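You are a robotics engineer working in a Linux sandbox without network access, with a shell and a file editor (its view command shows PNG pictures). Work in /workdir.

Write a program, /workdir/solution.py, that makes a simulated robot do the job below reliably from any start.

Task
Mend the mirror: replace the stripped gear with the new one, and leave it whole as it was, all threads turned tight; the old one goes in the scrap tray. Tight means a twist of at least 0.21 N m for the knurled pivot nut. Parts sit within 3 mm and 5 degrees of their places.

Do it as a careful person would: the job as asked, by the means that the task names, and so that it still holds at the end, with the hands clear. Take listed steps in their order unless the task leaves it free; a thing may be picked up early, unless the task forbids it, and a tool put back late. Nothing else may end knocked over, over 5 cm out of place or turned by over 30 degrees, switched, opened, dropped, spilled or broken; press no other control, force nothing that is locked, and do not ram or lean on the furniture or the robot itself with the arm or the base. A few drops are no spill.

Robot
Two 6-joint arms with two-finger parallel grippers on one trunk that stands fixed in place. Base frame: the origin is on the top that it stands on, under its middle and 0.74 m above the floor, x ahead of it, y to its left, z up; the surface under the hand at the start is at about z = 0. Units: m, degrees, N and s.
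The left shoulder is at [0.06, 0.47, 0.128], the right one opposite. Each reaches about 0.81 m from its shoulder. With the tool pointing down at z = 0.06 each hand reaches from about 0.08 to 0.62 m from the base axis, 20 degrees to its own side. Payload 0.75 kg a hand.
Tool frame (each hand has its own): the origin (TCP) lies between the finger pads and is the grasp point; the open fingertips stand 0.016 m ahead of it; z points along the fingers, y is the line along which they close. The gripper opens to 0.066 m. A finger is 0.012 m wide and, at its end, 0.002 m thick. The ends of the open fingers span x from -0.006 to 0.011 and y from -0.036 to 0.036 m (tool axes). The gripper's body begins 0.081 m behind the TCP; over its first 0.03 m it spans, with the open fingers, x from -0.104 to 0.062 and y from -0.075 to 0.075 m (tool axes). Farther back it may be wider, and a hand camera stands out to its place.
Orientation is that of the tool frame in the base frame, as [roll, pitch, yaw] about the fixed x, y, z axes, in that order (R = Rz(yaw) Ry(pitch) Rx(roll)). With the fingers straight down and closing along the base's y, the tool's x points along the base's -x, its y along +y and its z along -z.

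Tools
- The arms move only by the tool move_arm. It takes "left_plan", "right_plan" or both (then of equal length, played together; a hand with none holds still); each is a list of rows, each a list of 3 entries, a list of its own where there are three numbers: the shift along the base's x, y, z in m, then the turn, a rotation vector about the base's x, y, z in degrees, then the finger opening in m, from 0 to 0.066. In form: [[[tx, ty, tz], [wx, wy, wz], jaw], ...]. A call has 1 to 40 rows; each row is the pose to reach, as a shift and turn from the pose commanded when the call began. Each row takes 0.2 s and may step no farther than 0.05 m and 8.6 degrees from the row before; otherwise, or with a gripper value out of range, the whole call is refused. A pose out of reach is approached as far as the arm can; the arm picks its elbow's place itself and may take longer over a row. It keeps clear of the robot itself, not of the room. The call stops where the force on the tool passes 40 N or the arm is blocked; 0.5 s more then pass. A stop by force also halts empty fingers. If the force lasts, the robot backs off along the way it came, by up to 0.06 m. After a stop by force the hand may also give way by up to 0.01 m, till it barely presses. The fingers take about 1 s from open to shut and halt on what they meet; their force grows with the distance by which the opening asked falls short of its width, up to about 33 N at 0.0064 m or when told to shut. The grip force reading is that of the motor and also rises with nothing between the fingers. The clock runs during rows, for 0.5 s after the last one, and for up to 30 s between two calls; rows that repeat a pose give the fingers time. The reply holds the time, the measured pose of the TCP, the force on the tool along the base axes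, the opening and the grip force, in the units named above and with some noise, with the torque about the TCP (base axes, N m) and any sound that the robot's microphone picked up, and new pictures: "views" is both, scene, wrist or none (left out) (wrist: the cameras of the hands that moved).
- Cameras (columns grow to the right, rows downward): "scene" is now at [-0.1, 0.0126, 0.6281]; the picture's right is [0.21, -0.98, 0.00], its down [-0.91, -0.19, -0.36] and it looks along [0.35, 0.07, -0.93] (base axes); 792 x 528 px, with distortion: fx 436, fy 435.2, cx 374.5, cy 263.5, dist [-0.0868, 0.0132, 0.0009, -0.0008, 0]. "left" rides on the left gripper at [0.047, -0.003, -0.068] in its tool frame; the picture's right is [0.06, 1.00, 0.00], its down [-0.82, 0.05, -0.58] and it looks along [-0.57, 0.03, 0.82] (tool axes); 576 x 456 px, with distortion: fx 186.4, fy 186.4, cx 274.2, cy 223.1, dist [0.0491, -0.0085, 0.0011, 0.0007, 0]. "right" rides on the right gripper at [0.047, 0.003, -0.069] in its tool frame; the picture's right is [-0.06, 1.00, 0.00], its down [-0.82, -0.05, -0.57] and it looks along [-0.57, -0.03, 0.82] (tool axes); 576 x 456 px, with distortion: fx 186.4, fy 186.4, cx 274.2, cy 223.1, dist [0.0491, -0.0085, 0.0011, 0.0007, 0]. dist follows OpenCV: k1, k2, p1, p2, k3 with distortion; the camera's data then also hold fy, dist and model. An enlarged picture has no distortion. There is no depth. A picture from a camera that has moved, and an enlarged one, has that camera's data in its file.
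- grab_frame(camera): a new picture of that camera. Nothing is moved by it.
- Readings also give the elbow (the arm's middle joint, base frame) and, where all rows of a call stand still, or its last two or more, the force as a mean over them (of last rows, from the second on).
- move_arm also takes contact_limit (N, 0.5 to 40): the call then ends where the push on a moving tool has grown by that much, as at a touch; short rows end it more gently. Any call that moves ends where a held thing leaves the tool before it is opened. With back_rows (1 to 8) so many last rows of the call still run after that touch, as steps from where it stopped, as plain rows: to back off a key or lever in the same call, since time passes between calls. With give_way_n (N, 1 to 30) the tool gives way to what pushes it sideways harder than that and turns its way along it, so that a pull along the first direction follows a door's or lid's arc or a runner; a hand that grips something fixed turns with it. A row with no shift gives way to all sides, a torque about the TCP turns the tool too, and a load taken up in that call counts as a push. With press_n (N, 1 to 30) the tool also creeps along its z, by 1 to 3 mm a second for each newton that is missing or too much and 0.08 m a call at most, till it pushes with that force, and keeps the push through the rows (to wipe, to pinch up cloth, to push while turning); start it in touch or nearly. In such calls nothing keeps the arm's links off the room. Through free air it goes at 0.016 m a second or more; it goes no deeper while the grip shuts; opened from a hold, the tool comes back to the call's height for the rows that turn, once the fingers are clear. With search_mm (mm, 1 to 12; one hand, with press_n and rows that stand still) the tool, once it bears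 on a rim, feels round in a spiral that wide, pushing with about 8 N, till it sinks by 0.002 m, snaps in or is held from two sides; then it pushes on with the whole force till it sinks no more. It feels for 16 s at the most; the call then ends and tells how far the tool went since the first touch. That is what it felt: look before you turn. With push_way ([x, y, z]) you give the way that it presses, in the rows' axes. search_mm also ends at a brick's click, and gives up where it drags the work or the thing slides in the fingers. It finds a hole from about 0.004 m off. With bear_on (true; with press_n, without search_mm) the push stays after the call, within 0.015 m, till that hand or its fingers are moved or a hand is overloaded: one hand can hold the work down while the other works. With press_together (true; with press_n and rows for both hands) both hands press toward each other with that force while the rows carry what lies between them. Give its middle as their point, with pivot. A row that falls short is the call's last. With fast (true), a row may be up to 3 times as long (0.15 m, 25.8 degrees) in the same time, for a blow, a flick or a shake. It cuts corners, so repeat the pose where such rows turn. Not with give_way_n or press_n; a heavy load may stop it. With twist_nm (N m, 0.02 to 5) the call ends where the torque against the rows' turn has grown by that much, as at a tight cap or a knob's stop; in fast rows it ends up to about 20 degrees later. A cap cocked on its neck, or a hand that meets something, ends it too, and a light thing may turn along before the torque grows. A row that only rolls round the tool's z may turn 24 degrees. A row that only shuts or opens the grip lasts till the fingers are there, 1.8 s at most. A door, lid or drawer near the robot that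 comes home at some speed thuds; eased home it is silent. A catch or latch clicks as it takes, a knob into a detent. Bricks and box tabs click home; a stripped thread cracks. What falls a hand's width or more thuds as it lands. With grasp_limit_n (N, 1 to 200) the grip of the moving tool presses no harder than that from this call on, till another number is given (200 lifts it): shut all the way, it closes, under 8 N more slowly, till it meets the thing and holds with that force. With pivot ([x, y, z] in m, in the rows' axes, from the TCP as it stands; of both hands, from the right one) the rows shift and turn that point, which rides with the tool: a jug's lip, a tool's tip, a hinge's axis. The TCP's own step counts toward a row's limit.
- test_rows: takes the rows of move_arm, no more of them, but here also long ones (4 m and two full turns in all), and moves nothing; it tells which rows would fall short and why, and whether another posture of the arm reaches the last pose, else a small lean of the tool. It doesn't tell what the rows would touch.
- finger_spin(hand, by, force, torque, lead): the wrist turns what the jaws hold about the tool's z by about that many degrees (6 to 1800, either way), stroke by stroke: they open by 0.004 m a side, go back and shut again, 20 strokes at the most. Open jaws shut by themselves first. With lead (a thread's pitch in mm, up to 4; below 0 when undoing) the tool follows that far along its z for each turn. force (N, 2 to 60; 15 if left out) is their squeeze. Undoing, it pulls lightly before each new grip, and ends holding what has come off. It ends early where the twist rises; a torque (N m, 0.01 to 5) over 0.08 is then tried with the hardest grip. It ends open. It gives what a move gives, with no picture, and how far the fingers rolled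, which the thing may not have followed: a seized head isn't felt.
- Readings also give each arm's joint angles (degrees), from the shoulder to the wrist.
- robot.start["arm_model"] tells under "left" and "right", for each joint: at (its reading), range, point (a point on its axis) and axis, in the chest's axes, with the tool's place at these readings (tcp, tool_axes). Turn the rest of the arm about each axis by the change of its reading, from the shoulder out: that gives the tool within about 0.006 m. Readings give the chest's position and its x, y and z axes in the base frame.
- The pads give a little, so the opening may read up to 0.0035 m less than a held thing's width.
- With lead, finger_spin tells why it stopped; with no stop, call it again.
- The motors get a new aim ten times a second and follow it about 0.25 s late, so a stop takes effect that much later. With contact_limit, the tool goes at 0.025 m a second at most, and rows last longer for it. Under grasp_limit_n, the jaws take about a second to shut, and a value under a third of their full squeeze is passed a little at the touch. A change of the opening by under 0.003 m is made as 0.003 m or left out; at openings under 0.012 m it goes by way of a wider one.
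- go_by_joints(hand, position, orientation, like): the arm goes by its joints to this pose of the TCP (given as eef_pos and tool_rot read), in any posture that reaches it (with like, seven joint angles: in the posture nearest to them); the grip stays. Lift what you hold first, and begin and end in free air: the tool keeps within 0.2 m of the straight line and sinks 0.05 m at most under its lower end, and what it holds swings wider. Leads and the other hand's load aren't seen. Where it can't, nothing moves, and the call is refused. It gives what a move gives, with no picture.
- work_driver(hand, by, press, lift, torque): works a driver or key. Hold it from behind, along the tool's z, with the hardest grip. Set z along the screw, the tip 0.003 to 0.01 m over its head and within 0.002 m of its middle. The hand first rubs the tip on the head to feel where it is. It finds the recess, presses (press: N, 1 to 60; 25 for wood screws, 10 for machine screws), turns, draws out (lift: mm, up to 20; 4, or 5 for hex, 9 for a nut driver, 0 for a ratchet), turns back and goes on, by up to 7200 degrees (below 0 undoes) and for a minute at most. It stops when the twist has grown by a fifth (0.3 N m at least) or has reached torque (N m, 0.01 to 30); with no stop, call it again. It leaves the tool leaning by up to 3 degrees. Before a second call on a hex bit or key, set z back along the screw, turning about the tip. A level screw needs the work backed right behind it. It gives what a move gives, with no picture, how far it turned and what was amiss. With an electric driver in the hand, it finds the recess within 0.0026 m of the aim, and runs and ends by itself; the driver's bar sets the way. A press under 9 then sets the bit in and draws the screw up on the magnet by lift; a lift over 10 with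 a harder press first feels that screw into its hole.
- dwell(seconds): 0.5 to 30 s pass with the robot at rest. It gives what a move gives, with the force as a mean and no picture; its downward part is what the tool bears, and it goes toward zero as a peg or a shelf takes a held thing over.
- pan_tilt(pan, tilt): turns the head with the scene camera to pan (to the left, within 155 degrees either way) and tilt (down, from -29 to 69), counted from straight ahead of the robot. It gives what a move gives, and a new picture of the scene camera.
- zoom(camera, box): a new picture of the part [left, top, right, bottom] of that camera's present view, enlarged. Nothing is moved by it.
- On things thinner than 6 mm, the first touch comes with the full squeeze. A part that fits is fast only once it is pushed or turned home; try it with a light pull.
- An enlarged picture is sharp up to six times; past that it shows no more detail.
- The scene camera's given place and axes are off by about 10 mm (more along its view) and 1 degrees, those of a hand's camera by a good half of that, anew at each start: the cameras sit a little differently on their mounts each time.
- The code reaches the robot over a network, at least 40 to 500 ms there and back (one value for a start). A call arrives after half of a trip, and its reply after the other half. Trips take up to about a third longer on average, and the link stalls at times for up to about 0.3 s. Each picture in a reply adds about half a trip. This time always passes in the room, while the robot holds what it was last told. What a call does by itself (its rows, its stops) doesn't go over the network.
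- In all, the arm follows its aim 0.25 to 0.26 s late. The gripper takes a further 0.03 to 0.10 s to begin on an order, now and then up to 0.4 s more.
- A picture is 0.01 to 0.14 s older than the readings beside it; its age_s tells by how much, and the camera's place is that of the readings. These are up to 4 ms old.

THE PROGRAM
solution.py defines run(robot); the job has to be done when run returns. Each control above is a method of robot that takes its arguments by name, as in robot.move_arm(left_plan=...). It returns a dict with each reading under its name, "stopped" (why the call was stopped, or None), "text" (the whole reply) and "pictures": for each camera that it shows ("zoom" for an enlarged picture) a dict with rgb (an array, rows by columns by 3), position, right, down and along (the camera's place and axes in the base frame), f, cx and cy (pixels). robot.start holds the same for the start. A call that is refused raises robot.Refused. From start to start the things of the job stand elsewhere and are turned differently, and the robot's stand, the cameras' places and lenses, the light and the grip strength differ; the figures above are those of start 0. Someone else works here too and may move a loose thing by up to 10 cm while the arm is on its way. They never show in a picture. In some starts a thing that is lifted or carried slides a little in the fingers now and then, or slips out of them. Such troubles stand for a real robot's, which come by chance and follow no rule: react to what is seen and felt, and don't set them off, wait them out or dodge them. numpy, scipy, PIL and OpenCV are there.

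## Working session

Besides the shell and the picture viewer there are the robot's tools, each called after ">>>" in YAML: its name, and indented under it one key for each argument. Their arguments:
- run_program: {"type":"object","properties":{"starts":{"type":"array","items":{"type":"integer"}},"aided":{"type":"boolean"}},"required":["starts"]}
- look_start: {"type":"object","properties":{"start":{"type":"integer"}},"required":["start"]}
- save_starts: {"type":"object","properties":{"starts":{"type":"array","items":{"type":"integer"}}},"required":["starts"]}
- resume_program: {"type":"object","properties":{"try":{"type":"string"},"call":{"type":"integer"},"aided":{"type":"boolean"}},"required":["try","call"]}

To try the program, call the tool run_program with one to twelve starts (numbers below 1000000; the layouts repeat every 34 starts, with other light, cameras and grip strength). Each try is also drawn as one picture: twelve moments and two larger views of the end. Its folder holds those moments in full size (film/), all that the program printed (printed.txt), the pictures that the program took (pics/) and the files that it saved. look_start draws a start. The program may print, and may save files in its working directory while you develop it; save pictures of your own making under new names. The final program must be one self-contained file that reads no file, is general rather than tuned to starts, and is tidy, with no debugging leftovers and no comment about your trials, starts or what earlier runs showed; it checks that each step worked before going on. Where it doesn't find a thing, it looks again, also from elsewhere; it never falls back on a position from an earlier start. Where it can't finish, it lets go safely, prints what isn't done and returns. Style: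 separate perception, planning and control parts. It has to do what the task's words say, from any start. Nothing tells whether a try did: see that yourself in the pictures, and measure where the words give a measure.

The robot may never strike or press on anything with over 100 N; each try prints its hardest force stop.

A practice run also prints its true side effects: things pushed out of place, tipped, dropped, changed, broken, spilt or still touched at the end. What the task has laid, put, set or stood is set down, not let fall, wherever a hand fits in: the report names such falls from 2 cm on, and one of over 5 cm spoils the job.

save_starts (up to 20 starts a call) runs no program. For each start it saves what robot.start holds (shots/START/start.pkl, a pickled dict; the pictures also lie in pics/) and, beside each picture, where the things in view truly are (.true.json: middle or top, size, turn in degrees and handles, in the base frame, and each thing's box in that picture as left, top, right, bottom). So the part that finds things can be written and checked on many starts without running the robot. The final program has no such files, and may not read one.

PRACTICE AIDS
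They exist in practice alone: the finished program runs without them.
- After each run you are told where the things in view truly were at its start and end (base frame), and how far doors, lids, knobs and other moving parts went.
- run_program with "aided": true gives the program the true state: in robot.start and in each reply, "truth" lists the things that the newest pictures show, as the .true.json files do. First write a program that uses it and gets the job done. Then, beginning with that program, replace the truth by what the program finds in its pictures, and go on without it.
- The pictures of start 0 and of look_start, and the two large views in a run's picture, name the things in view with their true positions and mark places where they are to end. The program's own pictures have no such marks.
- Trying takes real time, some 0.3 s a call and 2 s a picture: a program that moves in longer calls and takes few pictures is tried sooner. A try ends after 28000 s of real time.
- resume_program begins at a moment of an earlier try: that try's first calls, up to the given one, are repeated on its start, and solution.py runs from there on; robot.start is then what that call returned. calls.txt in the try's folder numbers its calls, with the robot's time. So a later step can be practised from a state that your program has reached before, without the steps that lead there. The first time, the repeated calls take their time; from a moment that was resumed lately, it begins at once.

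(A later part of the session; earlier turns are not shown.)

```bash
cd /workdir && cat src/c1_edges.py src/c2_models.py
```

```text
# ======================================================================================
# Perception
# ======================================================================================

class Shot:
    """A picture with its lens, the camera's pose, and a mask of what is not the robot's hand."""

    def __init__(self, picture, frame=None):
        self.rgb = np.asarray(picture["rgb"])
        self.size = np.array(self.rgb.shape[1::-1])
        self.focal = np.array([picture["f"], picture.get("fy", picture["f"])], float)
        self.middle = np.array([picture["cx"], picture["cy"]], float)
        self.dist = np.array(picture.get("dist", np.zeros(5)), float)
        self.frame = self.given_frame(picture) if frame is None else frame
        self.free = np.ones(self.rgb.shape[:2], bool)
        level = max(60.0, float(np.percentile(self.rgb, 92)))
        self.tone = cv2.GaussianBlur(np.sqrt(self.rgb.astype(np.float32) / level + 0.01), (0, 0), 0.8)

    @staticmethod
    def given_frame(picture):
        left, _, right = np.linalg.svd(np.c_[picture["right"], picture["down"], picture["along"]])
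        return pose(picture["position"], left @ right)

    @property
    def eye(self):
        return self.frame[:3, 3]

    def within(self, frame):
        """The same shot with its pose given in another frame."""
        shot = copy(self)
        shot.frame = inverse(frame) @ self.frame
        return shot

    def without(self, solids, margin=0.0):
        """The same shot with these solids left out."""
        shot = copy(self)
        shot.mask_out(*(solid.grown(margin).corners for solid in solids))
        return shot

    def mask_out(self, *hulls):
        """Leave out the pixels that the convex hulls of these sets of points cover."""
        covered = np.zeros(self.free.shape, np.uint8)
        for points in hulls:
            if ((points - self.eye) @ self.frame[:3, 2]).min() > 0.005:
                corners = np.rint(np.clip(self.project(points), -3000, 3000)).astype(np.int32)
                cv2.fillConvexPoly(covered, cv2.convexHull(corners), 1)
        self.free = self.free & (cv2.dilate(covered, np.ones((7, 7), np.uint8)) == 0)

    def project(self, points):
        local = (np.asarray(points, float) - self.eye) @ self.frame[:3, :3]
        depth = np.maximum(local[..., 2], 1e-4)
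        x, y = local[..., 0] / depth, local[..., 1] / depth
        if self.dist.any():
            k1, k2, p1, p2 = self.dist[:4]
            r = np.minimum(x * x + y * y, 5.0)
            gain = 1 + k1 * r + k2 * r * r
            x, y = (x * gain + 2 * p1 * x * y + p2 * (r + 2 * x * x),
                    y * gain + 2 * p2 * x * y + p1 * (r + 2 * y * y))
        return np.stack([x, y], -1) * self.focal + self.middle

    def rays(self, pixels):
        lens = np.array([[self.focal[0], 0, self.middle[0]], [0, self.focal[1], self.middle[1]], [0, 0, 1]])
        flat = cv2.undistortPoints(np.array(pixels, float).reshape(-1, 1, 2), lens, self.dist).reshape(-1, 2)
        return np.c_[flat, np.ones(len(flat))] @ self.frame[:3, :3].T

    def on_level(self, pixels, height):
        """Where the pixels' rays meet a horizontal plane."""
        rays = self.rays(pixels)
        return self.eye + rays * ((height - self.eye[2]) / np.minimum(rays[:, 2], -1e-3))[:, None]

    def cells(self, pixels):
        """Row and column indices of pixels, held inside the picture."""
        whole = np.clip(np.rint(pixels), 0, self.size - 1).astype(int)
        return whole[..., 1], whole[..., 0]

    def shows(self, pixels, border=3):
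        inside = np.all((pixels > border) & (pixels < self.size - 1 - border), -1)
        return inside & self.free[self.cells(pixels)]

    def sample(self, image, pixels):
        pixels = np.clip(pixels, -1e4, 1e4).astype(np.float32)
        return cv2.remap(image, pixels[..., 0], pixels[..., 1], cv2.INTER_LINEAR,
                         borderMode=cv2.BORDER_REPLICATE)

    def trace(self, outline):
        """Pixels of an outline's samples, and the unit normals of its image there."""
        pixels = self.project(outline[:, :3])
        along = unit(self.project(outline[:, :3] + 1e-5 * outline[:, 3:6]) - pixels)
        return pixels, np.c_[-along[:, 1], along[:, 0]]

    def edges_near(self, pixels, normals, shades, reach):
        """For each pixel, the offset along its normal to the likeliest edge, and its strength."""
        steps = np.arange(-reach - 1, reach + 1.01, 0.5)
        along = np.c_[normals[:, 1], -normals[:, 0]]
        lines = pixels[:, None] + steps[:, None] * normals[:, None]
        profile = sum(self.sample(self.tone, lines + side * along[:, None]) for side in (-1.5, 0, 1.5)) / 3
        slope, steps = profile[:, 2:] - profile[:, :-2], steps[1:-1]
        strength = np.linalg.norm(slope, axis=2)
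        strength[slope.sum(2) * shades[:, None] < 0] = 0
        peak = np.zeros(strength.shape, bool)
        peak[:, 1:-1] = (strength[:, 1:-1] >= strength[:, 2:]) & (strength[:, 1:-1] > strength[:, :-2])
        merit = np.sqrt(strength) * np.exp(-0.5 * (steps / (0.7 * reach)) ** 2) * peak
        best = np.clip(merit.argmax(1), 1, len(steps) - 2)
        rows = np.arange(len(best))
        before, at, after = (strength[rows, best + k] for k in (-1, 0, 1))
        refine = 0.25 * (before - after) / np.minimum(before - 2 * at + after, -1e-9)
        return steps[best] + np.clip(refine, -0.5, 0.5), at * peak[rows, best]

    def slopes(self, blur):
        """Brightness gradient of the picture, softly capped, for a search that tolerates offsets."""
        grey = cv2.GaussianBlur(self.tone.mean(2), (0, 0), blur)
        slope = np.stack([cv2.Sobel(grey, cv2.CV_32F, 1, 0), cv2.Sobel(grey, cv2.CV_32F, 0, 1)], -1)
        slope *= blur / 8
        return slope / (np.linalg.norm(slope, axis=2, keepdims=True) + 0.03) * self.free[..., None]


@dataclass
class Fit:
    """A pose found in pictures; support is the share of the visible outline that lies on edges."""
    frame: np.ndarray
    support: float
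    seen: int

    @property
    def merit(self):
        return self.support * self.seen / (self.seen + 20)


FAINTEST_EDGE = 0.02


def visible_edges(shot, outline_of, frame):
    """The samples of a thing's outline that the shot can show: outline, pixels and normals."""
    outline = moved_outline(frame, outline_of(place(inverse(frame), shot.eye)))
    pixels, normals = shot.trace(outline)
    shown = shot.shows(pixels)
    return outline[shown], pixels[shown], normals[shown]


def fit_outline(views, start, spread, reaches, expected=None):
    """Refine a pose until the outlines lie on the pictures' edges.

    views holds (shot, outline_of) pairs, where outline_of gives the outline that an eye
    at some place in the thing's frame sees. spread is how far the pose may be from the
    expected one, in turn and shift; reaches are the search widths in pixels, round by round.
    """
    frame, expected = start, start if expected is None else expected
    stiffness = np.diag(np.asarray(spread, float) ** -2)
    hits = []
    for reach in reaches:
        slopes, offsets, hits = [], [], []
        for shot, outline_of in views:
            outline, pixels, normals = visible_edges(shot, outline_of, frame)
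            if not len(outline):
                continue
            offset, strength = shot.edges_near(pixels, normals, outline[:, 6], reach)
            found = strength > FAINTEST_EDGE
            pull = np.stack([((shot.project(outline[:, :3] + 1e-5 * axis) - pixels) * normals).sum(1)
                             for axis in np.eye(3)], 1) / 1e-5
            slopes.append(np.c_[np.cross(outline[:, :3] - frame[:3, 3], pull), pull][found])
            offsets.append(offset[found])
            hits.append(found & (abs(offset) < 1.2))
        if not slopes:
            return Fit(frame, 0.0, 0)
        slopes, offsets, step = np.vstack(slopes), np.concatenate(offsets), np.zeros(6)
        away = difference(frame, expected)
        for scale in np.maximum(reach * np.array([0.5, 0.35, 0.25, 0.2]), 0.5):
            weights = 1 / (1 + ((offsets - slopes @ step) / scale) ** 2) / (2 * scale) ** 2
            step = np.linalg.solve(slopes.T @ (weights[:, None] * slopes) + stiffness,
                                   slopes.T @ (weights * offsets) - stiffness @ away)
        frame = nudged(frame, step)
    hits = np.concatenate(hits)
    return Fit(frame, float(hits.mean()), len(hits))


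def best_shifts(shot, outline_of, frame, shifts, count, blur=2.0, slopes=None):
    """The few shifts of a pose, far apart in the picture, at which its outline best meets edges."""
    outline = moved_outline(frame, outline_of(place(inverse(frame), shot.eye)))
    outline = outline[::max(1, len(outline) // 160)]
    normals = shot.trace(outline)[1]
    pixels = shot.project(outline[None, :, :3] + shifts[:, None])
    slopes = shot.slopes(blur) if slopes is None else slopes
    across = (slopes[shot.cells(pixels)] * normals).sum(2)
    shown = shot.shows(pixels)
    merits = (np.where(outline[:, 6] == 0, 0.6 * abs(across), across * outline[:, 6]) * shown).sum(1)
    merits = merits / (shown.sum(1) + 0.25 * len(outline))
    probes, chosen = pixels[:, ::len(outline) // 6], []
    for _ in range(count):
        best = int(merits.argmax())
        chosen.append((float(merits[best]), shifted(frame, shifts[best])))
        merits = np.where(abs(probes - probes[best]).max((1, 2)) < 2.5 * blur, -1, merits)
    return chosen


def search_outline(shot, outline_of, guesses, within, spread, blur=2.5):
    """Fits of an outline, best first, within some distance sideways and in height of any of several guesses."""
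    step = max(within[0] / 40, 0.8 * blur * length(shot.eye - guesses[0][:3, 3]) / shot.focal[0])
    across = np.arange(-within[0], within[0] + step / 2, step)
    shifts, slopes = grid(across, across, np.unique([-within[1], 0, within[1]])), shot.slopes(blur)
    starts = [start for guess in guesses for start in best_shifts(shot, outline_of, guess, shifts, 2, blur, slopes)]
    starts.sort(key=lambda start: -start[0])
    fits = [fit_outline([(shot, outline_of)], start, spread, (10, 7, 5, 3, 2, 2)) for _, start in starts[:6]]
    return sorted(fits, key=lambda fit: -fit.merit)


# ---- The hand as its own camera sees it ----------------------------------------------

def finger_outline(gap):
    """The fingers' edges against the background, in the tool frame."""
    edges = []
    for side in (-1, 1):
        near = np.array([TIP_NEAR, side * gap / 2, TIP_AHEAD])
        far = np.array([TIP_FAR, side * gap / 2, TIP_AHEAD])
        back, ridge = FINGER_BACK * [1, side, 1], FINGER_RIDGE * [1, side, 1]
        outer = near + [0, side * TIP_THICKNESS, 0]
        edges += [segment(near - [0.001, 0, 0], far + [0.001, 0, 0], 8, side),
                  segment(far + 0.001 * back, far + 0.045 * back, 30, side),
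                  segment(outer + 0.001 * ridge, outer + 0.025 * ridge, 24, -side)]
    return np.vstack(edges)


def mask_fingers(shot, tool, gap):
    slices = [np.vstack([finger_corners(gap, depth), finger_corners(gap, depth + 0.005)])
              for depth in np.arange(0, 0.061, 0.005)]
    shot.mask_out(*(place(tool, corners * [1, side, 1]) for corners in slices for side in (-1, 1)))


def find_fingers(shots, gaps):
    """Where the tool frame truly lies, from shots whose poses are given in the supposed tool frame."""
    views = [(shot, lambda eye, gap=gap: finger_outline(gap)) for shot, gap in zip(shots, gaps)]
    across = np.arange(-0.016, 0.0161, 0.001)
    shifts = grid(across, across, np.arange(-0.028, 0.0281, 0.002)) @ shots[0].frame[:3, :3].T
    starts = [start for view in views for _, start in best_shifts(*view, np.eye(4), shifts, 4, blur=3.0)]
    best = Fit(np.eye(4), 0.0, 0)
    for _ in range(3):
        fits = [fit_outline(views, start, [0.012] * 3 + [0.01] * 3, (14, 10, 7, 5, 3, 2, 2), np.eye(4))
                for start in starts]
        best = max([best, *fits], key=lambda fit: fit.support)
        starts = [shifted(best.frame, step) for step in 0.003 * np.vstack([np.eye(3), -np.eye(3)])]
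    return best

# ---- The mirror and its parts --------------------------------------------------------

def part_outline(part, eye, teeth=True):
    """The edges of a part that an eye at this place in its frame sees."""
    if part is COVER:
        return box_outline(part.body, eye, 0.002)
    if eye[2] < part.height / 2:
        return moved_outline(part.flip, part_outline(part, place(part.flip, eye), teeth))
    core = Solid.drum(0.0, 0.0, part.radius - 0.0004, 0.0, part.height - 0.0008)
    rise = (eye[2] - part.height) / np.hypot(*eye[:2]).clip(1e-6)
    edges = []
    for radius, depth in part.rims if rise > 0.1 else ():
        rim = circle(radius, part.height - depth, 48)
        if depth > 0.0 and part is not SPRING:
            facing = unit(rim[:, :2]) @ unit(eye[:2]) * (1 if radius > 0.012 else -1)
            rim = rim[facing > -0.3]
        edges.append(rim)
    if part.teeth and rise > 0.5:
        return np.vstack(edges + [teeth_outline(part) if teeth else circle(part.radius - 0.001, part.height, 48)])
    if part.teeth or rise <= 0.1:
        edges.append(unhidden(circle(part.radius, part.height - 0.0005, 64), eye, [core]))
    edges.append(unhidden(circle(part.radius, 0.0005, 64), eye, [core]))
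    if np.hypot(*eye[:2]) > 1.2 * part.radius:
        for side in (-1, 1):
            angle = np.arctan2(eye[1], eye[0]) + side * np.arccos(part.radius / np.hypot(*eye[:2]))
            foot = about_z(angle) @ [part.radius, 0, 0]
            edges.append(segment(foot, foot + part.height * UP, round(part.height / 0.002)))
    return np.vstack(edges)


def teeth_outline(gear):
    pitch = 2 * np.pi / gear.teeth
    tooth = ((0.0179, -0.36), (0.0202, -0.14), (0.0202, 0.14), (0.0179, 0.36))
    return polygon([about_z((index + share) * pitch) @ [radius, 0, gear.height]
                    for index in range(gear.teeth) for radius, share in tooth], 0.002)


def mirror_outline(eye, mounted):
    """The edges of the mirror's plate and drive that an eye sees, with these parts on it."""
    corners = np.array([about_z(angle) @ [0, 0.0058, 0] for angle in np.arange(6) * 60 * DEG])
    edges = [box_outline(PLATE, eye, 0.005), box_outline(BRACKET, eye, 0.005, creases=True)]
    edges += [polygon(bolt + corners, 0.002, 1) for bolt in BOLTS]
    solids = [*MIRROR_BODY, *(part.body.moved(part.mounted) for part in mounted if part is not COVER)]
    if COVER in mounted:
        cover = COVER.body.moved(COVER.mounted)
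        outline = box_outline(cover, eye, 0.003)
        edges.append(outline[outline[:, 2] > 0.075])
        solids.append(Solid(cover.frame, cover.half - 0.002))
    else:
        deck = rectangle(-0.031, 0.060, 0.0291, 0.0594, 0.004)
        edges += [deck[deck[:, 0] < 0.059],
                  rectangle(-0.0247, 0.0535, 0.0246, 0.0668, 0.004),
                  rectangle(-0.0217, 0.0519, 0.0218, 0.0668, 0.004),
                  circle(POST_RADIUS, POST_TOP, 24)]
    return unhidden(np.vstack(edges), eye, solids)


def fit_part(shots, part, start, spread, reaches, expected=None):
    """Refine a part's pose; the teeth of a gear are tried in several positions."""
    views = [(shot, lambda eye: part_outline(part, eye)) for shot in shots]
    expected = start if expected is None else expected
    fits = [fit_outline(views, start @ upright([0, 0, 0], phase), spread, reaches,
                        expected @ upright([0, 0, 0], phase)) for phase in part.phases]
    return max(fits, key=lambda fit: fit.support)


def face_tones(shot, cover, axis, side):
    """The picture's tones on one face of the cover at this pose; None if too little of that face shows."""
    body = COVER.body.moved(cover)
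    points, eye = grid(*[np.linspace(-0.75, 0.75, 7)] * 3) * body.half, place(inverse(body.frame), shot.eye)
    points[:, axis] = side * body.half[axis]
    pixels = shot.project(place(body.frame, points))
    pixels = pixels[shot.shows(pixels)]
    if len(pixels) < 0.2 * len(points) or side * eye[axis] - body.half[axis] < 0.1 * length(eye):
        return None
    return shot.tone[shot.cells(pixels)].mean(1)


def has_plain_top(shot, cover):
    """Whether the uppermost face of the cover at this pose is all of one tone, as it has to be."""
    tones = face_tones(shot, cover, *plumb_axis(cover))
    return tones is not None and np.ptp(np.percentile(tones, [5, 95])) < 0.15


def is_reversed(shot, cover):
    """Whether the cover's black hollow shows where this pose has its top, or its top where the hollow should be."""
    for side in (1, -1):
        tones = face_tones(shot, cover, 2, side)
        if tones is not None:
            return (np.median(tones) < 0.25) == (side > 0)
    return False


def best_fit(fits, guess):
    return max(fits, key=lambda fit: fit.merit, default=Fit(guess, 0.0, 0))


def fits_near(shot, part, guesses, within, tilt):
    """Fits of a part within some distance of any of several guesses, which may be tilted by some angle."""
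    spread = [tilt, tilt, 0.1, 0.02, 0.02, 0.008]
    rough = search_outline(shot, partial(part_outline, part, teeth=False), guesses, (within, 0.008), spread)
    starts = [guesses[0], *(fit.frame for fit in rough)]
    fits = [fit_part([shot], part, start, spread, (10, 7, 5, 3, 2, 2)) for start in starts]
    return [fit for fit in fits if part is not COVER or has_plain_top(shot, fit.frame)]


def find_part(shot, part, guess, within):
    """The best fit of a part near a guess, which also tells how and at what height it rests."""
    askew = not np.allclose(squared(guess), guess[:3, :3], atol=1e-4)
    rolled = part is not COVER and not is_upright(guess)
    turns = sorted(np.arange(-75, 91, 15) * DEG, key=abs) if rolled or part is COVER else [0.0]
    guesses = [spun(guess, angle, part.middle) for angle in turns]
    height, lowest = place(guess, part.middle)[2], -0.022 if rolled else -0.009
    best = best_fit([fit for fit in fits_near(shot, part, guesses, within, 0.1 if askew else 0.02)
                     if lowest < place(fit.frame, part.middle)[2] - height < 0.013], guess)
    if part is COVER and best.seen and is_reversed(shot, best.frame):
        best.frame = best.frame @ part.flip
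    middle, axes = place(best.frame, part.middle), best.frame[:3, :3] if askew else squared(best.frame)
    if rolled:
        # From the side, a part's size tells its distance badly; the surface under it tells more.
        middle = shot.on_level(shot.project(middle), height)[0]
    return Fit(pose(middle - axes @ part.middle, axes), best.support, best.seen)


def recognise(shot, part, spot, within):
    """A part's pose if it shows near a spot, in any of the ways that it can rest; else None."""
    fits = []
    for stance in part.stances:
        fits.append(find_part(shot, part, part.resting(spot, stance), within))
        note("search", part.name, fits[-1], part.resting(spot, stance), spot)
        if fits[-1].merit > 0.8 * part.likeness:
            break
    best = best_fit(fits, None)
    return best.frame if best.merit > 0.68 * part.likeness else None


def find_on_plate(shot, mirror, part):
    """A part's pose if it stands on the mirror's plate beside the drive; else None."""
    spots = place(mirror, grid([-0.04, 0.0, 0.04, 0.08], [-0.05, 0.05], [PLATE.top]))
    best = best_fit([find_part(shot, part, upright(spot), 0.02) for spot in spots], mirror)
    note("on plate", part.name, best)
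    return best.frame if best.merit > 0.68 * part.likeness else None


def find_loose_cover(shot, mirror):
    """The cover's pose if it has come down on the drive, however askew; else None."""
    seat = mirror @ raised(COVER.mounted, 0.006)
    tips = [np.zeros(3), *(15 * DEG * np.vstack([np.eye(3)[:2], -np.eye(3)[:2]]))]
    guesses = [seat @ pose(0.06 * length(tip) * UP, about_z(angle) @ turn(tip))
               for tip in tips for angle in np.array([0, -15, 15, -30, 30]) * DEG]
    fit = best_fit(fits_near(shot, COVER, guesses, 0.03, 0.1), seat)
    note("loose cover", fit, seat)
    return fit.frame if fit.support > 0.62 else None


def fit_held(shot, part, grip):
    """A held part's pose, from a shot given in the tool's frame; between the pads it may slide and swing."""
    spread = [0.012, 0.05, 0.05, 0.004, 0.0005, 0.004]
    fit = fit_part([shot], part, grip, spread, (12, 8, 6, 4, 3, 2))
    slides = grid(np.arange(-0.008, 0.0081, 0.0005), [0.0], np.arange(-0.008, 0.0081, 0.001))
    for swing in np.array([0, -8, 8, -16, 16]) * DEG:
        if fit.support > 0.62:
            break
        swung = nudged(grip, np.array([0, swing, 0, 0, 0, 0]))
        for _, start in best_shifts(shot, lambda eye: part_outline(part, eye, teeth=False), swung, slides, 2, 3.0):
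            other = fit_part([shot], part, start, spread, (8, 6, 4, 3, 2))
            fit = other if other.support > fit.support + 0.04 else fit
    return fit


SEATED_WITHIN = 0.003


def shows_spring_top(shot, mirror):
    """Whether the green of the spring's top coil shows all round the post."""
    coil = unhidden(circle(0.0123, SPRING.seat + 0.021, 36), place(inverse(mirror), shot.eye), [THREAD])
    share = Colours(shot).green[shot.cells(shot.project(place(mirror, coil[:, :3])))].mean()
    note("coil", float(share))
    return share > 0.65


def height_on_post(shot, mirror, part):
    """How high a part sits on the post, going by the edges of its top; None if it does not show there."""
    def top_outline(eye, height):
        outline = part_outline(part, eye)
        post = [solid.moved(pose([0, 0, -height])) for solid in (SHANK, THREAD)]
        return outline if part is COVER else unhidden(outline[outline[:, 2] > part.height - 0.002], eye, post)

    if part in (SPRING, NUT) and shows_spring_top(shot, mirror):
        return SPRING.seat if part is SPRING else None
    if part is SPRING:
        return None
    spread = [0.03] * 3 + [0.003] * 3 if part is COVER else [0.005, 0.005, 0.1, 0.0007, 0.0007, 0.002]
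    matches = [(0.0, None)]
    for height, phase in product(np.arange(part.seat, POST_TOP + 0.001, 0.003), part.phases):
        start = mirror @ raised(part.mounted, height - part.seat) @ upright([0, 0, 0], phase)
        fit = fit_outline([(shot, partial(top_outline, height=height))], start, spread, (12, 8, 5, 3, 2, 2))
        found, share = inverse(mirror) @ fit.frame, fit.support * min(1.0, fit.seen / 40)
        if length((found - part.mounted)[:2, 3]) < 0.004:
            seated = abs(found[2, 3] - part.seat) < SEATED_WITHIN and share > 0.55
            matches.append((1.4 * share, part.seat) if seated else (share, found[2, 3]))
    share, height = max(matches, key=lambda match: match[0])
    note("on post", part.name, share, height and round(1e3 * (height - part.seat), 1))
    return height if share > (0.3 if part is NUT else 0.75) else None


def fit_mirror(shots, start, mounted):
    views = [(shot, lambda eye: mirror_outline(eye, mounted)) for shot in shots]
    return fit_outline(views, start, [0.03] * 3 + [0.015] * 3, (10, 7, 5, 3, 2, 2))


def find_mirror(shot, guess, mounted, tilt):
    """The best fit of the mirror within a few centimetres of a guess, which may be tilted by some angle."""
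    outline_of, spread = partial(mirror_outline, mounted=mounted), [tilt, tilt, 0.03] + [0.015] * 3
    guesses = [guess @ upright([0, 0, 0], angle * DEG) for angle in (-6, -3, 0, 3, 6)]
    fit = search_outline(shot, outline_of, guesses, (0.05, 0.02), spread)[0]
    for _ in range(3 if tilt > DEG else 0):
        starts = [nudged(fit.frame, 1.5 * tilt * sign * axis) for axis in np.eye(6)[:2] for sign in (-1, 1)]
        others = [fit_outline([(shot, outline_of)], start, spread, (14, 10, 7, 5, 3, 2, 2)) for start in starts]
        fit = max([fit, *others], key=lambda other: other.support)
    return fit
```

```bash
cd /workdir && cat src/c3_scene.py src/d1_paths.py
```

```text
# ---- The bench as a whole ------------------------------------------------------------

WORK_AREA = grid(np.arange(-0.06, 0.481, 0.02), np.arange(-0.44, 0.441, 0.02), [0.0])


class Colours:
    """Masks of a wide view's pixels, told apart by how their colour differs from the table's."""

    def __init__(self, shot):
        logs = np.log(cv2.GaussianBlur(shot.rgb.astype(np.float32), (0, 0), 1.0) + 8)
        pixels = shot.project(WORK_AREA[WORK_AREA[:, 0] < 0.3])
        pixels = pixels[shot.shows(pixels)]
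        samples = logs[shot.cells(pixels)] if len(pixels) > 30 else logs.reshape(-1, 3)
        samples = samples[samples.sum(1) >= np.median(samples.sum(1))]
        red, green, blue = np.moveaxis(logs - np.median(samples, 0), 2, 0)
        warmth, light = red - blue, (red + green + blue) / 3
        shadowed = cv2.morphologyEx(light, cv2.MORPH_BLACKHAT, np.ones((9, 9))) > 0.22
        self.table = (warmth > -0.11) & (warmth < 0.25) & (light > -0.75) & ~shadowed
        self.print = (cv2.dilate(((warmth < -0.11) & (light > -0.35)).astype(np.uint8), np.ones((5, 5))) > 0) & shadowed
        self.blue = (red - green < -0.3) & (blue > green)
        self.red = red - green > 0.7
        self.gold = (warmth > 0.45) & (green - blue > 1.2 * (red - green))
        self.green = (green - red > 0.3) & (green - blue > 0.05)


def blobs(shot, mask, height):
    """The patches of a mask near the work area, largest first, each as its area and its points on a level."""
    labels, _ = ndimage.label(mask & shot.free)
    found = []
    for index, box in enumerate(ndimage.find_objects(labels), 1):
        rows, columns = np.nonzero(labels[box] == index)
        if len(rows) >= 6:
            pixels = np.c_[columns + box[1].start, rows + box[0].start]
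            points = shot.on_level(pixels[::1 + len(rows) // 500], height)
            way = points.mean(0) - shot.eye
            area = len(rows) * (way @ shot.frame[:3, 2]) ** 3 / abs(way[2]) / shot.focal.prod()
            if np.all(abs(points.mean(0) - WORK_AREA.mean(0)) < [0.42, 0.62, 1.0]):
                found.append((float(area), points))
    return sorted(found, key=lambda blob: -blob[0])


def best_match(shot, places, headings, probes):
    """Of many poses on the table, the one at which sets of a thing's points best lie on their masks.

    probes gives, for a pose, the pairs of points and mask. Returns the share that match, and the pose.
    """
    best = (0.0, None)
    for heading in headings:
        shares = []
        for points, mask in probes(upright(places.mean(0), heading)):
            pixels = shot.project(places[:, None] + points @ about_z(heading).T)
            shown = shot.shows(pixels)
            shares.append((mask[shot.cells(pixels)] & shown).sum(1) / (shown.sum(1) + 2))
        shares = np.mean(shares, 0)
        if shares.max() > best[0]:
            best = (float(shares.max()), upright(places[shares.argmax()], heading))
    return best


def spot_mirror(shot, mounted):
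    """The mirror's pose in a wide view, found by way of its blue head; None if it does not show."""
    fits = []
    for area, points in blobs(shot, Colours(shot).blue, 0.14)[:2]:
        long_way = np.linalg.svd(points - points.mean(0), full_matrices=False)[2][0]
        for way in (long_way, -long_way) if area > 0.002 else ():
            guess = upright(points.mean(0) * [1, 1, 0] - 0.17 * way, np.arctan2(way[1], way[0]))
            fits.append(find_mirror(shot, guess, mounted, 0.012))
    best = max(fits, key=lambda fit: fit.support, default=None)
    note("spot mirror", [round(f.support, 2) for f in fits])
    return best.frame if best and best.support > 0.45 else None


def spot_tray(shot, mirror):
    """The red tray's pose, or None. The mirror's head is left out, since it reflects the tray."""
    red, shot = Colours(shot).red, shot.without([HEAD.moved(mirror)])

    def probes(frame):
        eye = place(inverse(frame), shot.eye)
        return [(box_outline(Solid(TRAY.frame, TRAY.half + [margin, margin, 0]), eye, 0.007)[:, :3], mask)
                for margin, mask in ((-0.014, red), (-0.006, red), (0.004, ~red), (0.012, ~red))]

    patches = [points for area, points in blobs(shot, red, 0.02) if area > 0.001]
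    if not patches:
        return None
    across = np.arange(-0.056, 0.057, 0.008)
    _, frame = best_match(shot, patches[0].mean(0) * [1, 1, 0] + grid(across, across, [0.0]),
                          np.arange(0, 180, 10) * DEG, probes)
    share, frame = best_match(shot, frame[:3, 3] + grid(across, across, [0.0]) / 4,
                              heading_of(frame) + np.arange(-9, 10, 3) * DEG, probes)
    note("spot tray", share)
    return frame if share > 0.75 else None


def spot_board(shot, mirror):
    """The pose of the leaflet's board beside the mirror, or None: a printed sheet with table round its foot."""
    colours = Colours(shot)
    sheet = (cv2.dilate(colours.print.astype(np.uint8), np.ones((35, 35))) > 0) & ~colours.table
    across, heights = np.linspace(-0.2, 0.2, 9), [0.01, 0.05, 0.1, 0.15]
    inside = grid([0.0], across, heights) @ about_y(-BOARD_LEAN)
    outside = np.vstack([grid([0.0], [-0.225, 0.225], heights) @ about_y(-BOARD_LEAN), grid([-0.015], across, [0.0])])
    matches = []
    for side in (-1, 1):
        places = place(mirror, grid(np.arange(-0.35, 0.351, 0.01), side * np.arange(0.08, 0.5, 0.01), [0.0]))
        matches.append(best_match(shot, places, heading_of(mirror) + side * np.arange(60, 121, 4) * DEG,
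                                  lambda frame: [(inside, sheet), (outside, colours.table)]))
    share, frame = max(matches, key=lambda match: match[0])
    note("spot board", [round(m[0], 2) for m in matches])
    return frame if share > 0.65 else None


def spot_bare_table(shot, solids):
    """For each place of the work area: 1 if it is bare table, -1 if something unknown shows there, 0 if it is hidden."""
    table = cv2.morphologyEx(Colours(shot).table.astype(np.uint8), cv2.MORPH_CLOSE, np.ones((3, 3))) > 0
    around = np.vstack([circle(radius, 0.0, 14)[:, :3] for radius in (0.008, 0.020, 0.032)])
    pixels = shot.project(WORK_AREA[:, None] + around)
    shown = shot.without(solids, 0.012).shows(pixels)
    return np.where((shown & ~table[shot.cells(pixels)]).any(1), -1, shown.all(1))


def spot_likely_places(shot, part, solids):
    """Places, likeliest first, where a wide view shows something like a part apart from the known solids."""
    colours = Colours(shot)
    strange = cv2.morphologyEx((~colours.table).astype(np.uint8), cv2.MORPH_CLOSE, np.ones((7, 7))) > 0
    mask = {NEW_GEAR: colours.gold, SPRING: colours.green}.get(part, strange)
    size = 4 * part.body.half[0] * part.body.half[1]
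    found = [(abs(np.log(area / size)) + np.ptp(points, axis=0).max() / np.sqrt(area), points.mean(0))
             for area, points in blobs(shot.without(solids, 0.004), mask, part.height / 2) if 0.08 < area / size < 4]
    return [middle * [1, 1, 0] for _, middle in sorted(found, key=lambda blob: blob[0])]

# ======================================================================================
# Planning
# ======================================================================================

def straight_path(chain, start, goal):
    """Joint angles along the straight way from one tool pose to another."""
    step = difference(goal, start)
    count = 2 + int(length(step[3:]) / 0.01 + length(step[:3]) / (5 * DEG))
    return np.array([chain.joints(nudged(start, share * step)) for share in np.linspace(0, 1, count)])


def swing_path(chain, start, goal, detour):
    """Joint angles from one tool pose to another, swinging round the shoulder, and aside by a detour's angle."""
    def polar(tool):
        joints = chain.joints(tool)
        out = tool[:3, 3] - chain.shoulder
        bearing = np.arctan2(out[1], out[0])
        roll = bearing - joints[0] + joints[5]
        lean = turn_vector(about_z(-bearing) @ tool[:3, :3] @ about_z(-roll) @ about_y(-np.pi))
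        return np.r_[bearing, np.hypot(*out[:2]), tool[2, 3], roll, lean]

    def tool_at(bearing, radius, height, roll, *lean):
        position = chain.shoulder * [1, 1, 0] + about_z(bearing) @ [radius, 0, height]
        return pose(position, about_z(bearing) @ turn(lean) @ about_y(np.pi) @ about_z(roll))

    first, last = polar(start), polar(goal)
    count = 2 + int(max(abs(last - first) / [3 * DEG, 0.015, 0.015, 10 * DEG, 0.1, 0.1, 0.1]) + abs(detour) / DEG)
    way = np.linspace(first, last, count)
    way[:, 0] += detour * np.sin(np.linspace(0, np.pi, count))
    return np.array([chain.joints(tool_at(*between)) for between in way])


def paced(chain, path, pace):
    """Joint angles row by row along a path, within the steps allowed, easing in and out."""
    tools = [chain.tool(joints) for joints in path]
    steps = np.array([difference(after, before) for before, after in zip(tools, tools[1:])])
    rolls_only = np.ptp(path[:, :5], axis=0).max() < 1e-6
    effort = np.maximum(np.linalg.norm(steps[:, 3:], axis=1) / pace,
                        np.linalg.norm(steps[:, :3], axis=1) / ((22 if rolls_only else 6.5) * DEG))
    effort = np.r_[0, np.cumsum(effort + 1e-9)]
    ease = [0.3, 0.65] if effort[-1] > 2 and pace > 0.01 else []
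    speeds = np.array(ease + [1.0] * int(np.ceil(effort[-1] - 2 * sum(ease))) + ease[::-1])
    marks = np.r_[0, np.cumsum(speeds)] / speeds.sum() * effort[-1]
    return np.stack([np.interp(marks, effort, angles) for angles in path.T], 1)


def space_over(half_width, height):
    return grid([-half_width, half_width], [-half_width, half_width], [0.0, height])


def zoom_box(shot, points):
    """The part of a view that holds the points, in the view's own proportions."""
    pixels = np.clip(shot.project(points), 0, shot.size)
    low, high = pixels.min(0), pixels.max(0)
    size = shot.size * np.clip(((high - low) / shot.size).max(), 0.2, 0.9)
    corner = np.clip((low + high - size) / 2, 0, shot.size - size)
    return [int(value) for value in np.r_[corner, corner + size]]
```

```bash
cd /workdir && cat src/d2_plans.py
```

```text
class Bench:
    """What is known of the bench: the mirror, the tray, other things, and where the parts are."""

    def __init__(self):
        self.mirror = None
        self.tray = None
        self.clutter = []
        self.table = np.zeros(len(WORK_AREA), int)
        self.mounted = [OLD_GEAR, RING, SPRING, NUT, COVER]
        self.lying = {}
        self.last_seen = {}
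        self.shunned = []

    def lose(self, part):
        """Note that a part is no longer known to be where it was."""
        if part in self.lying:
            self.last_seen[part] = self.lying.pop(part)
        if part in self.mounted:
            self.mounted.remove(part)
            self.last_seen[part] = self.mirror @ part.mounted

    def over_drive(self, frame):
        return length((frame - self.mirror)[:2, 3]) < 0.06

    def free_spots(self):
        """Places that lie among those seen to be bare table, and where nothing unknown showed."""
        bare = WORK_AREA[self.table > 0, :2]
        if len(bare) < 50:
            raise Trouble("too little of the table is to be seen")
        free = (self.table >= 0) & (Delaunay(bare).find_simplex(WORK_AREA[:, :2], tol=1e-6) >= 0)
        for spot in self.shunned:
            free &= np.linalg.norm(WORK_AREA - spot, axis=1) > 0.05
        return WORK_AREA[free]

    def in_tray(self, frame):
        if self.tray is None:
            return False
        return bool(np.all(abs(place(inverse(self.tray), frame[:3, 3])) < TRAY.half - [0.012, 0.012, 0.0]))

    def spot_under(self, point):
        """The place on the table, the tray's floor or the mirror that lies under a point."""
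        floors = [PLATE.moved(self.mirror)]
        if COVER in self.mounted:
            floors.append(COVER.body.moved(self.mirror @ COVER.mounted))
        if self.tray is not None:
            floors.append(TRAY_BOTTOM.moved(self.tray))
        under = [floor.top for floor in floors if np.all(abs(place(inverse(floor.frame), point)) < floor.half + UP)]
        return np.r_[point[:2], max(under, default=0.0)]

    def standing(self, part, frame):
        """The pose at which a part that is let go at this one comes to rest."""
        return part.resting(self.spot_under(place(frame, part.middle)), squared(frame))

    def obstacles(self, taken=None, ignored=None):
        """The solids to keep clear of. With a part to be taken, that and all below it is left out."""
        solids = [*ROBOT_BODY, *self.clutter]
        solids += [solid.moved(self.mirror) for solid in MIRROR_BODY]
        solids += [part.body.moved(self.mirror @ part.mounted) for part in self.mounted if part is not taken]
        solids += [part.body.moved(frame) for part, frame in self.lying.items() if part not in (taken, ignored)]
        if self.tray is not None:
            solids += [wall.moved(self.tray) for wall in TRAY_WALLS]
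        floor = taken.heights(self.lying[taken])[0] if taken in self.lying else 0.0
        return [solid for solid in solids if floor < 0.006 or solid.top > floor + 0.008]


AMPLE_ROOM = 0.03


def clearances(chain, postures, shape, solids):
    """Room round the arm, and round the shape at its tool, in each posture; -1 where it is out of range."""
    elbows, wrists, tools = map(np.array, zip(*map(chain.links, postures)))
    hand = shape @ tools[:, :3, :3].transpose(0, 2, 1) + tools[:, None, :3, 3]
    share = np.linspace(0, 1, 8)[:, None]
    arm = np.concatenate([elbows[:, None] + share * (wrists - elbows)[:, None],
                          wrists[:, None] + share[::3] * 0.08 * tools[:, None, :3, 2]], 1)
    room = np.minimum(AMPLE_ROOM, hand[:, shape[:, 2] < -0.055, 2].min(1))
    for solid in solids:
        room = np.minimum(room, solid.distance(arm).min(1) - ARM_RADIUS)
        near = solid.distance(tools[:, :3, 3]) < 0.22
        if near.any():
            room[near] = np.minimum(room[near], solid.distance(hand[near]).min(1))
    return np.where([chain.allows(joints) for joints in postures], room, -1.0)


def lifted(chain, tool, height, reach=1.0):
    """The tool raised to a height, and drawn in toward the shoulder as far as the arm needs."""
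    tool = raised(tool, max(0.0, height - tool[2, 3]))
    wrist = tool[:3, 3] - chain.HAND * tool[:3, 2] - chain.shoulder
    out = np.hypot(*wrist[:2])
    most = min(reach, np.sqrt(max(0.01, 0.595**2 - wrist[2] ** 2)))
    return shifted(tool, wrist * [1, 1, 0] * min(0.0, most / out - 1))


def plan_view(chain, position, heading, shape, solids):
    """A pose with the fingers down, at or near a position, that the arm reaches with room to spare."""
    across = np.arange(-0.06, 0.061, 0.02)
    for shift in sorted(grid(across, across, np.arange(0.0, 0.13, 0.02)), key=lambda step: length(step * [2, 2, 1])):
        tool = lifted(chain, hanging(position + shift, heading), position[2] + shift[2])
        if clearances(chain, [chain.joints(tool)], shape, solids)[0] > 0.025:
            return tool
    raise Trouble("there is no room for the hand to look from")


def plan_side_view(chain, mirror):
    """The nearest place over the table beside the mirror's head that the arm on that side reaches."""
    aside = 0.13 * np.sign(mirror[:2, 1] @ mirror[:2, 3])
    places = place(mirror, grid(np.arange(0.0, 0.5, 0.02), [aside], [0.28]))
    return places[np.argmax(np.linalg.norm((places - chain.shoulder)[:, :2], axis=1) < 0.47)]


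def route(chain, start, goal, shape, solids):
    """The lowest and straightest way from one tool pose to another that keeps well clear of things."""
    best = (-np.inf, None)
    detours = np.array([0, 10, -10, 20, -20]) * DEG
    for detour, height, reach in product(detours, (0.13, 0.16, 0.19, 0.22, 0.26, 0.32, 0.38), (1.0, 0.33)):
        first, last = lifted(chain, start, height, reach), lifted(chain, goal, height, reach)
        path = np.vstack([straight_path(chain, start, first), swing_path(chain, first, last, detour),
                          straight_path(chain, last, goal)])
        room = clearances(chain, path, shape, solids)
        way = np.array([chain.tool(joints)[:3, 3] for joints in path])
        wanted = np.minimum(*(room[end] + 0.2 * np.linalg.norm(way - way[end], axis=1) for end in (0, -1)))
        spare = (room - np.minimum(wanted, 0.025)).min() - 0.01 * abs(detour)
        if spare > -0.003 - 0.01 * abs(detour) and room[-1] > 0:
            return path
        if room.min() > min(0.004, room[0] - 0.001, max(0.001, room[-1]) - 0.001) and spare > best[0]:
            best = (spare, path)
    if best[1] is None:
        raise Trouble("there is no clear way for the arm")
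    return best[1]


def tool_on(part, heading, lean=0.0):
    """The tool's pose, in a part's frame, when it grips the part."""
    pinch = 0.004
    axes = about_z(heading) @ about_y(lean) @ np.diag([1.0, -1.0, -1.0])
    off_axis = 0.0 if part is NUT else 0.002
    return pose([0, 0, part.grip_height + pinch], axes) @ pose([-off_axis, 0, pinch - TIP_AHEAD])


@dataclass
class Choice:
    """A tool pose with the room that the arm has in it and on the way down to it."""
    tool: np.ndarray
    room: float
    merit: float


LEAST_ROOM, FAIR_ROOM, GOOD_ROOM = 0.004, 0.008, 0.015
UPRIGHT_ONLY = (0.0,)
ANY_LEAN = np.array([0, -15, 15, -30, 30]) * DEG
HEADINGS = np.arange(-180, 180, 15) * DEG


def ranked(choices):
    return sorted(choices, key=lambda choice: -choice.merit)


def rank_tools(chain, tools, shape, solids, drawbacks=0.0):
    """Several poses for the same purpose, the roomiest and least awkward first."""
    tools = np.array(tools)
    postures = np.array([chain.joints(tool) for tool in tools])
    room = clearances(chain, postures, shape, solids)
    for rise in (0.03, 0.06, 0.10, 0.15):
        open_ = np.flatnonzero(room > 0)
        if len(open_):
            above = [chain.joints(lifted(chain, tools[k], tools[k, 2, 3] + rise)) for k in open_]
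            room[open_] = np.minimum(room[open_], clearances(chain, above, shape, solids))
    stretched = np.maximum(0.0, 50 * DEG - postures[:, 2])
    leans = np.array([tilt_of(tool) for tool in tools])
    awkward = 0.012 * leans + 0.0015 * postures[:, 5] ** 2 + 0.015 * stretched + drawbacks
    merits = np.where(room < LEAST_ROOM, room - 1 - 0.1 * awkward, np.sqrt(abs(room) * AMPLE_ROOM) - awkward)
    return ranked(map(Choice, tools, room, merits))


def turning_grasps(cover):
    """Tool poses at a cover that has fallen over, from which it can be turned a quarter toward upright.

    On its broad side it is too wide for the fingers, so they pinch an end wall through the opening.
    """
    def tool_at(position, up, way, camera_side):
        closing = camera_side * unit(np.cross(way, up))
        return pose(position, np.c_[np.cross(closing, way), closing, way])

    along, top, middle = cover[:3, 0], cover[:3, 2], place(cover, COVER.middle)
    if plumb_axis(cover)[0] == 1:
        way = np.sin(50 * DEG) * top - np.cos(50 * DEG) * UP
        tips = cover[:3, 3] + 0.014 * top - 0.011 * UP
        return [tool_at(tips + side * 0.042 * along - TIP_AHEAD * way, UP, way, -1) for side in (-1, 1)]
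    next_ups = [top] if plumb_axis(cover)[0] == 0 else [along, -along]
    ways = [-np.sin(lean * DEG) * next_up - np.cos(lean * DEG) * UP for next_up in next_ups for lean in (38, 45, 52)]
    return [tool_at(middle - 0.014 * way, UP, way, 1) for way in ways]


def run_up(part, frame, tool):
    """The tool's own shift to where it comes down, to go on along its axis from there to a grasp."""
    return pose([0, 0, -0.035 if part.is_pinched(inverse(tool) @ frame) else 0.0])


def plan_grasps(chain, part, frame, solids, leans=UPRIGHT_ONLY):
    """Ways to take a part at this pose. Upright, the cover is taken the way it goes back on."""
    if is_upright(frame):
        headings = HEADINGS if part is not COVER else [np.pi] if leans is UPRIGHT_ONLY else [0.0, np.pi]
        tools = [frame @ tool_on(part, heading, lean) for heading in headings for lean in leans]
    elif leans is UPRIGHT_ONLY:
        return []
    elif part is COVER:
        tools = turning_grasps(frame)
    else:
        tools = [end @ tool_on(part, np.arctan2(end[2, 1], end[2, 0]) + swivel, lean * DEG * np.cos(swivel))
                 for end in (frame, frame @ part.flip) for lean in (55, 65) for swivel in (0.0, np.pi)]
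    shape = hand_points(part.opening)
    if part.is_pinched(inverse(tools[0]) @ frame):
        shape = np.vstack([shape, place(run_up(part, frame, tools[0]), shape)])
    return rank_tools(chain, tools, shape, solids)


def find_blocker(bench, chain, part):
    """A loose part that leaves the hand too little room at another one, or None."""
    def room(ignored):
        return plan_grasps(chain, part, bench.lying[part], bench.obstacles(part, ignored), ANY_LEAN)[0].room

    present = room(None)
    if present < FAIR_ROOM:
        blocker = max((other for other in bench.lying if other is not part), key=room, default=None)
        if room(blocker) > max(present + 0.002, LEAST_ROOM):
            return blocker
    return None


def loaded_shape(part, grip, gap):
    return np.vstack([hand_points(gap), place(grip, part.points)])


def plan_releases(chain, part, grip, position, solids, tips=UPRIGHT_ONLY):
    """Ways to stand a held part at a position, as near upright as the grip allows; tipped, it lands on its edge."""
    stance = next((axes for axes in part.stances if axes[2] @ grip[2, :3] < -0.3), np.eye(3))
    held = part.resting(np.zeros(3), stance) @ inverse(grip)
    held = upright([0, 0, 0], -heading_of(held)) @ held
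    tools = [pose(position + part.radius * abs(np.sin(tip)) * UP, about_z(heading) @ about_y(tip)) @ held
             for tip in tips for heading in HEADINGS]
    drawbacks = np.repeat(0.02 * np.abs(tips), len(HEADINGS))
    return rank_tools(chain, tools, loaded_shape(part, grip, part.parting), solids, drawbacks)


def parking_spots(bench, part, chains):
    """Places for a part on the table, best first: in easy reach, with room all round, and not at the table's edge."""
    spots = bench.free_spots()
    apart = np.min([solid.distance(spots + 0.01 * UP) for solid in bench.obstacles()], 0) - part.body.half[0]
    crowding = np.maximum(0, 0.045 - apart)
    for other, frame in bench.lying.items():
        wanted = 0.15 if COVER in (part, other) else 0.10
        crowding = np.maximum(crowding, wanted - np.linalg.norm(spots - frame[:3, 3] * [1, 1, 0], axis=1))
    to_edge = np.linalg.norm(spots[:, None] - WORK_AREA[bench.table < 0], axis=2).min(1, initial=1.0)
    to_head = HEAD.moved(bench.mirror).distance(spots + 0.1 * UP)
    reaches = [np.linalg.norm((spots - chain.shoulder)[:, :2], axis=1) for chain in chains]
    costs = (np.linalg.norm(spots - bench.mirror[:3, 3], axis=1) + 6 * crowding
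             + 2 * np.maximum(0, 0.07 - to_edge) + 3 * np.maximum(0, 0.13 - to_head)
             + sum(np.maximum(0, reach - 0.3) + 2 * np.maximum(0, reach - 0.52) for reach in reaches))
    usable = np.flatnonzero((apart > 0.015) & (np.maximum(*reaches) < 0.70))
    return spots[usable[np.argsort(costs[usable])]]


def plan_parking(bench, chain, part, grip, taker=None, taker_leans=UPRIGHT_ONLY):
    """Where to stand a held part on the table, so that the arm or another one can take it again."""
    solids = [solid.grown(0.012) if solid in ROBOT_BODY else solid for solid in bench.obstacles()]
    spots, best = parking_spots(bench, part, (chain, taker or chain))[:80], None
    for tips in (UPRIGHT_ONLY, ANY_LEAN) if taker is not None and part is not COVER else (UPRIGHT_ONLY,):
        for spot in spots:
            choice = plan_releases(chain, part, grip, spot, solids, tips)[0]
            if taker is not None and choice.room > LEAST_ROOM:
                frame = bench.standing(part, choice.tool @ grip)
                taken = plan_grasps(taker, part, frame, solids, taker_leans if is_upright(frame) else ANY_LEAN)[0]
                choice = Choice(choice.tool, min(choice.room, taken.room), min(choice.merit, taken.merit))
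            if best is None or choice.merit > best.merit + 0.002:
                best = choice
            if best.merit > 0.024:
                break
        if best is not None and best.room > GOOD_ROOM:
            break
    if best is None:
        raise Trouble(f"there is no room on the table for the {part.name}")
    return best


def plan_handover_on_cover(bench, chain, part, grip, taker):
    """How to stand a held part on the mounted cover, for another arm to take it from there."""
    top = bench.spot_under((bench.mirror @ COVER.mounted)[:3, 3])
    solids = [solid for solid in bench.obstacles() if solid.top > top[2] + 0.008]
    choice = plan_releases(chain, part, grip, top, solids)[0]
    taken = plan_grasps(taker, part, upright(top), solids, ANY_LEAN)[0]
    return Choice(choice.tool, min(choice.room, taken.room), min(choice.merit, taken.merit))


def plan_scrapping(bench, chain, part, grip):
    """Ways to lay a held part in the tray: level and in the middle, where there is room for that."""
    spots = place(bench.tray, grid(np.linspace(-0.033, 0.033, 7), np.linspace(-0.018, 0.018, 5), [TRAY_FLOOR]))
    solids = bench.obstacles()
    return ranked(choice for spot in spots for choice in plan_releases(chain, part, grip, spot, solids, ANY_LEAN))


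def plan_strokes(chain, tool, solids):
    """The widest range of roll angles, up to a good half turn, that the hand can sweep at a pose."""
    rolls = np.arange(-160, 161, 10) * DEG
    postures = np.tile(chain.joints(tool), (len(rolls), 1))
    postures[:, 5] = rolls
    free = clearances(chain, postures, hand_points(WIDE_OPEN), solids) > 0.012
    low = high = int(abs(rolls - chain.joints(tool)[5]).argmin())
    for _ in range(len(rolls)):
        low -= int(high - low < 22 and low > 0 and free[low - 1])
        high += int(high - low < 22 and high < len(rolls) - 1 and free[high + 1])
    if high - low < 3:
        raise Trouble("there is no room to turn the nut")
    return rolls[low], rolls[high]
```

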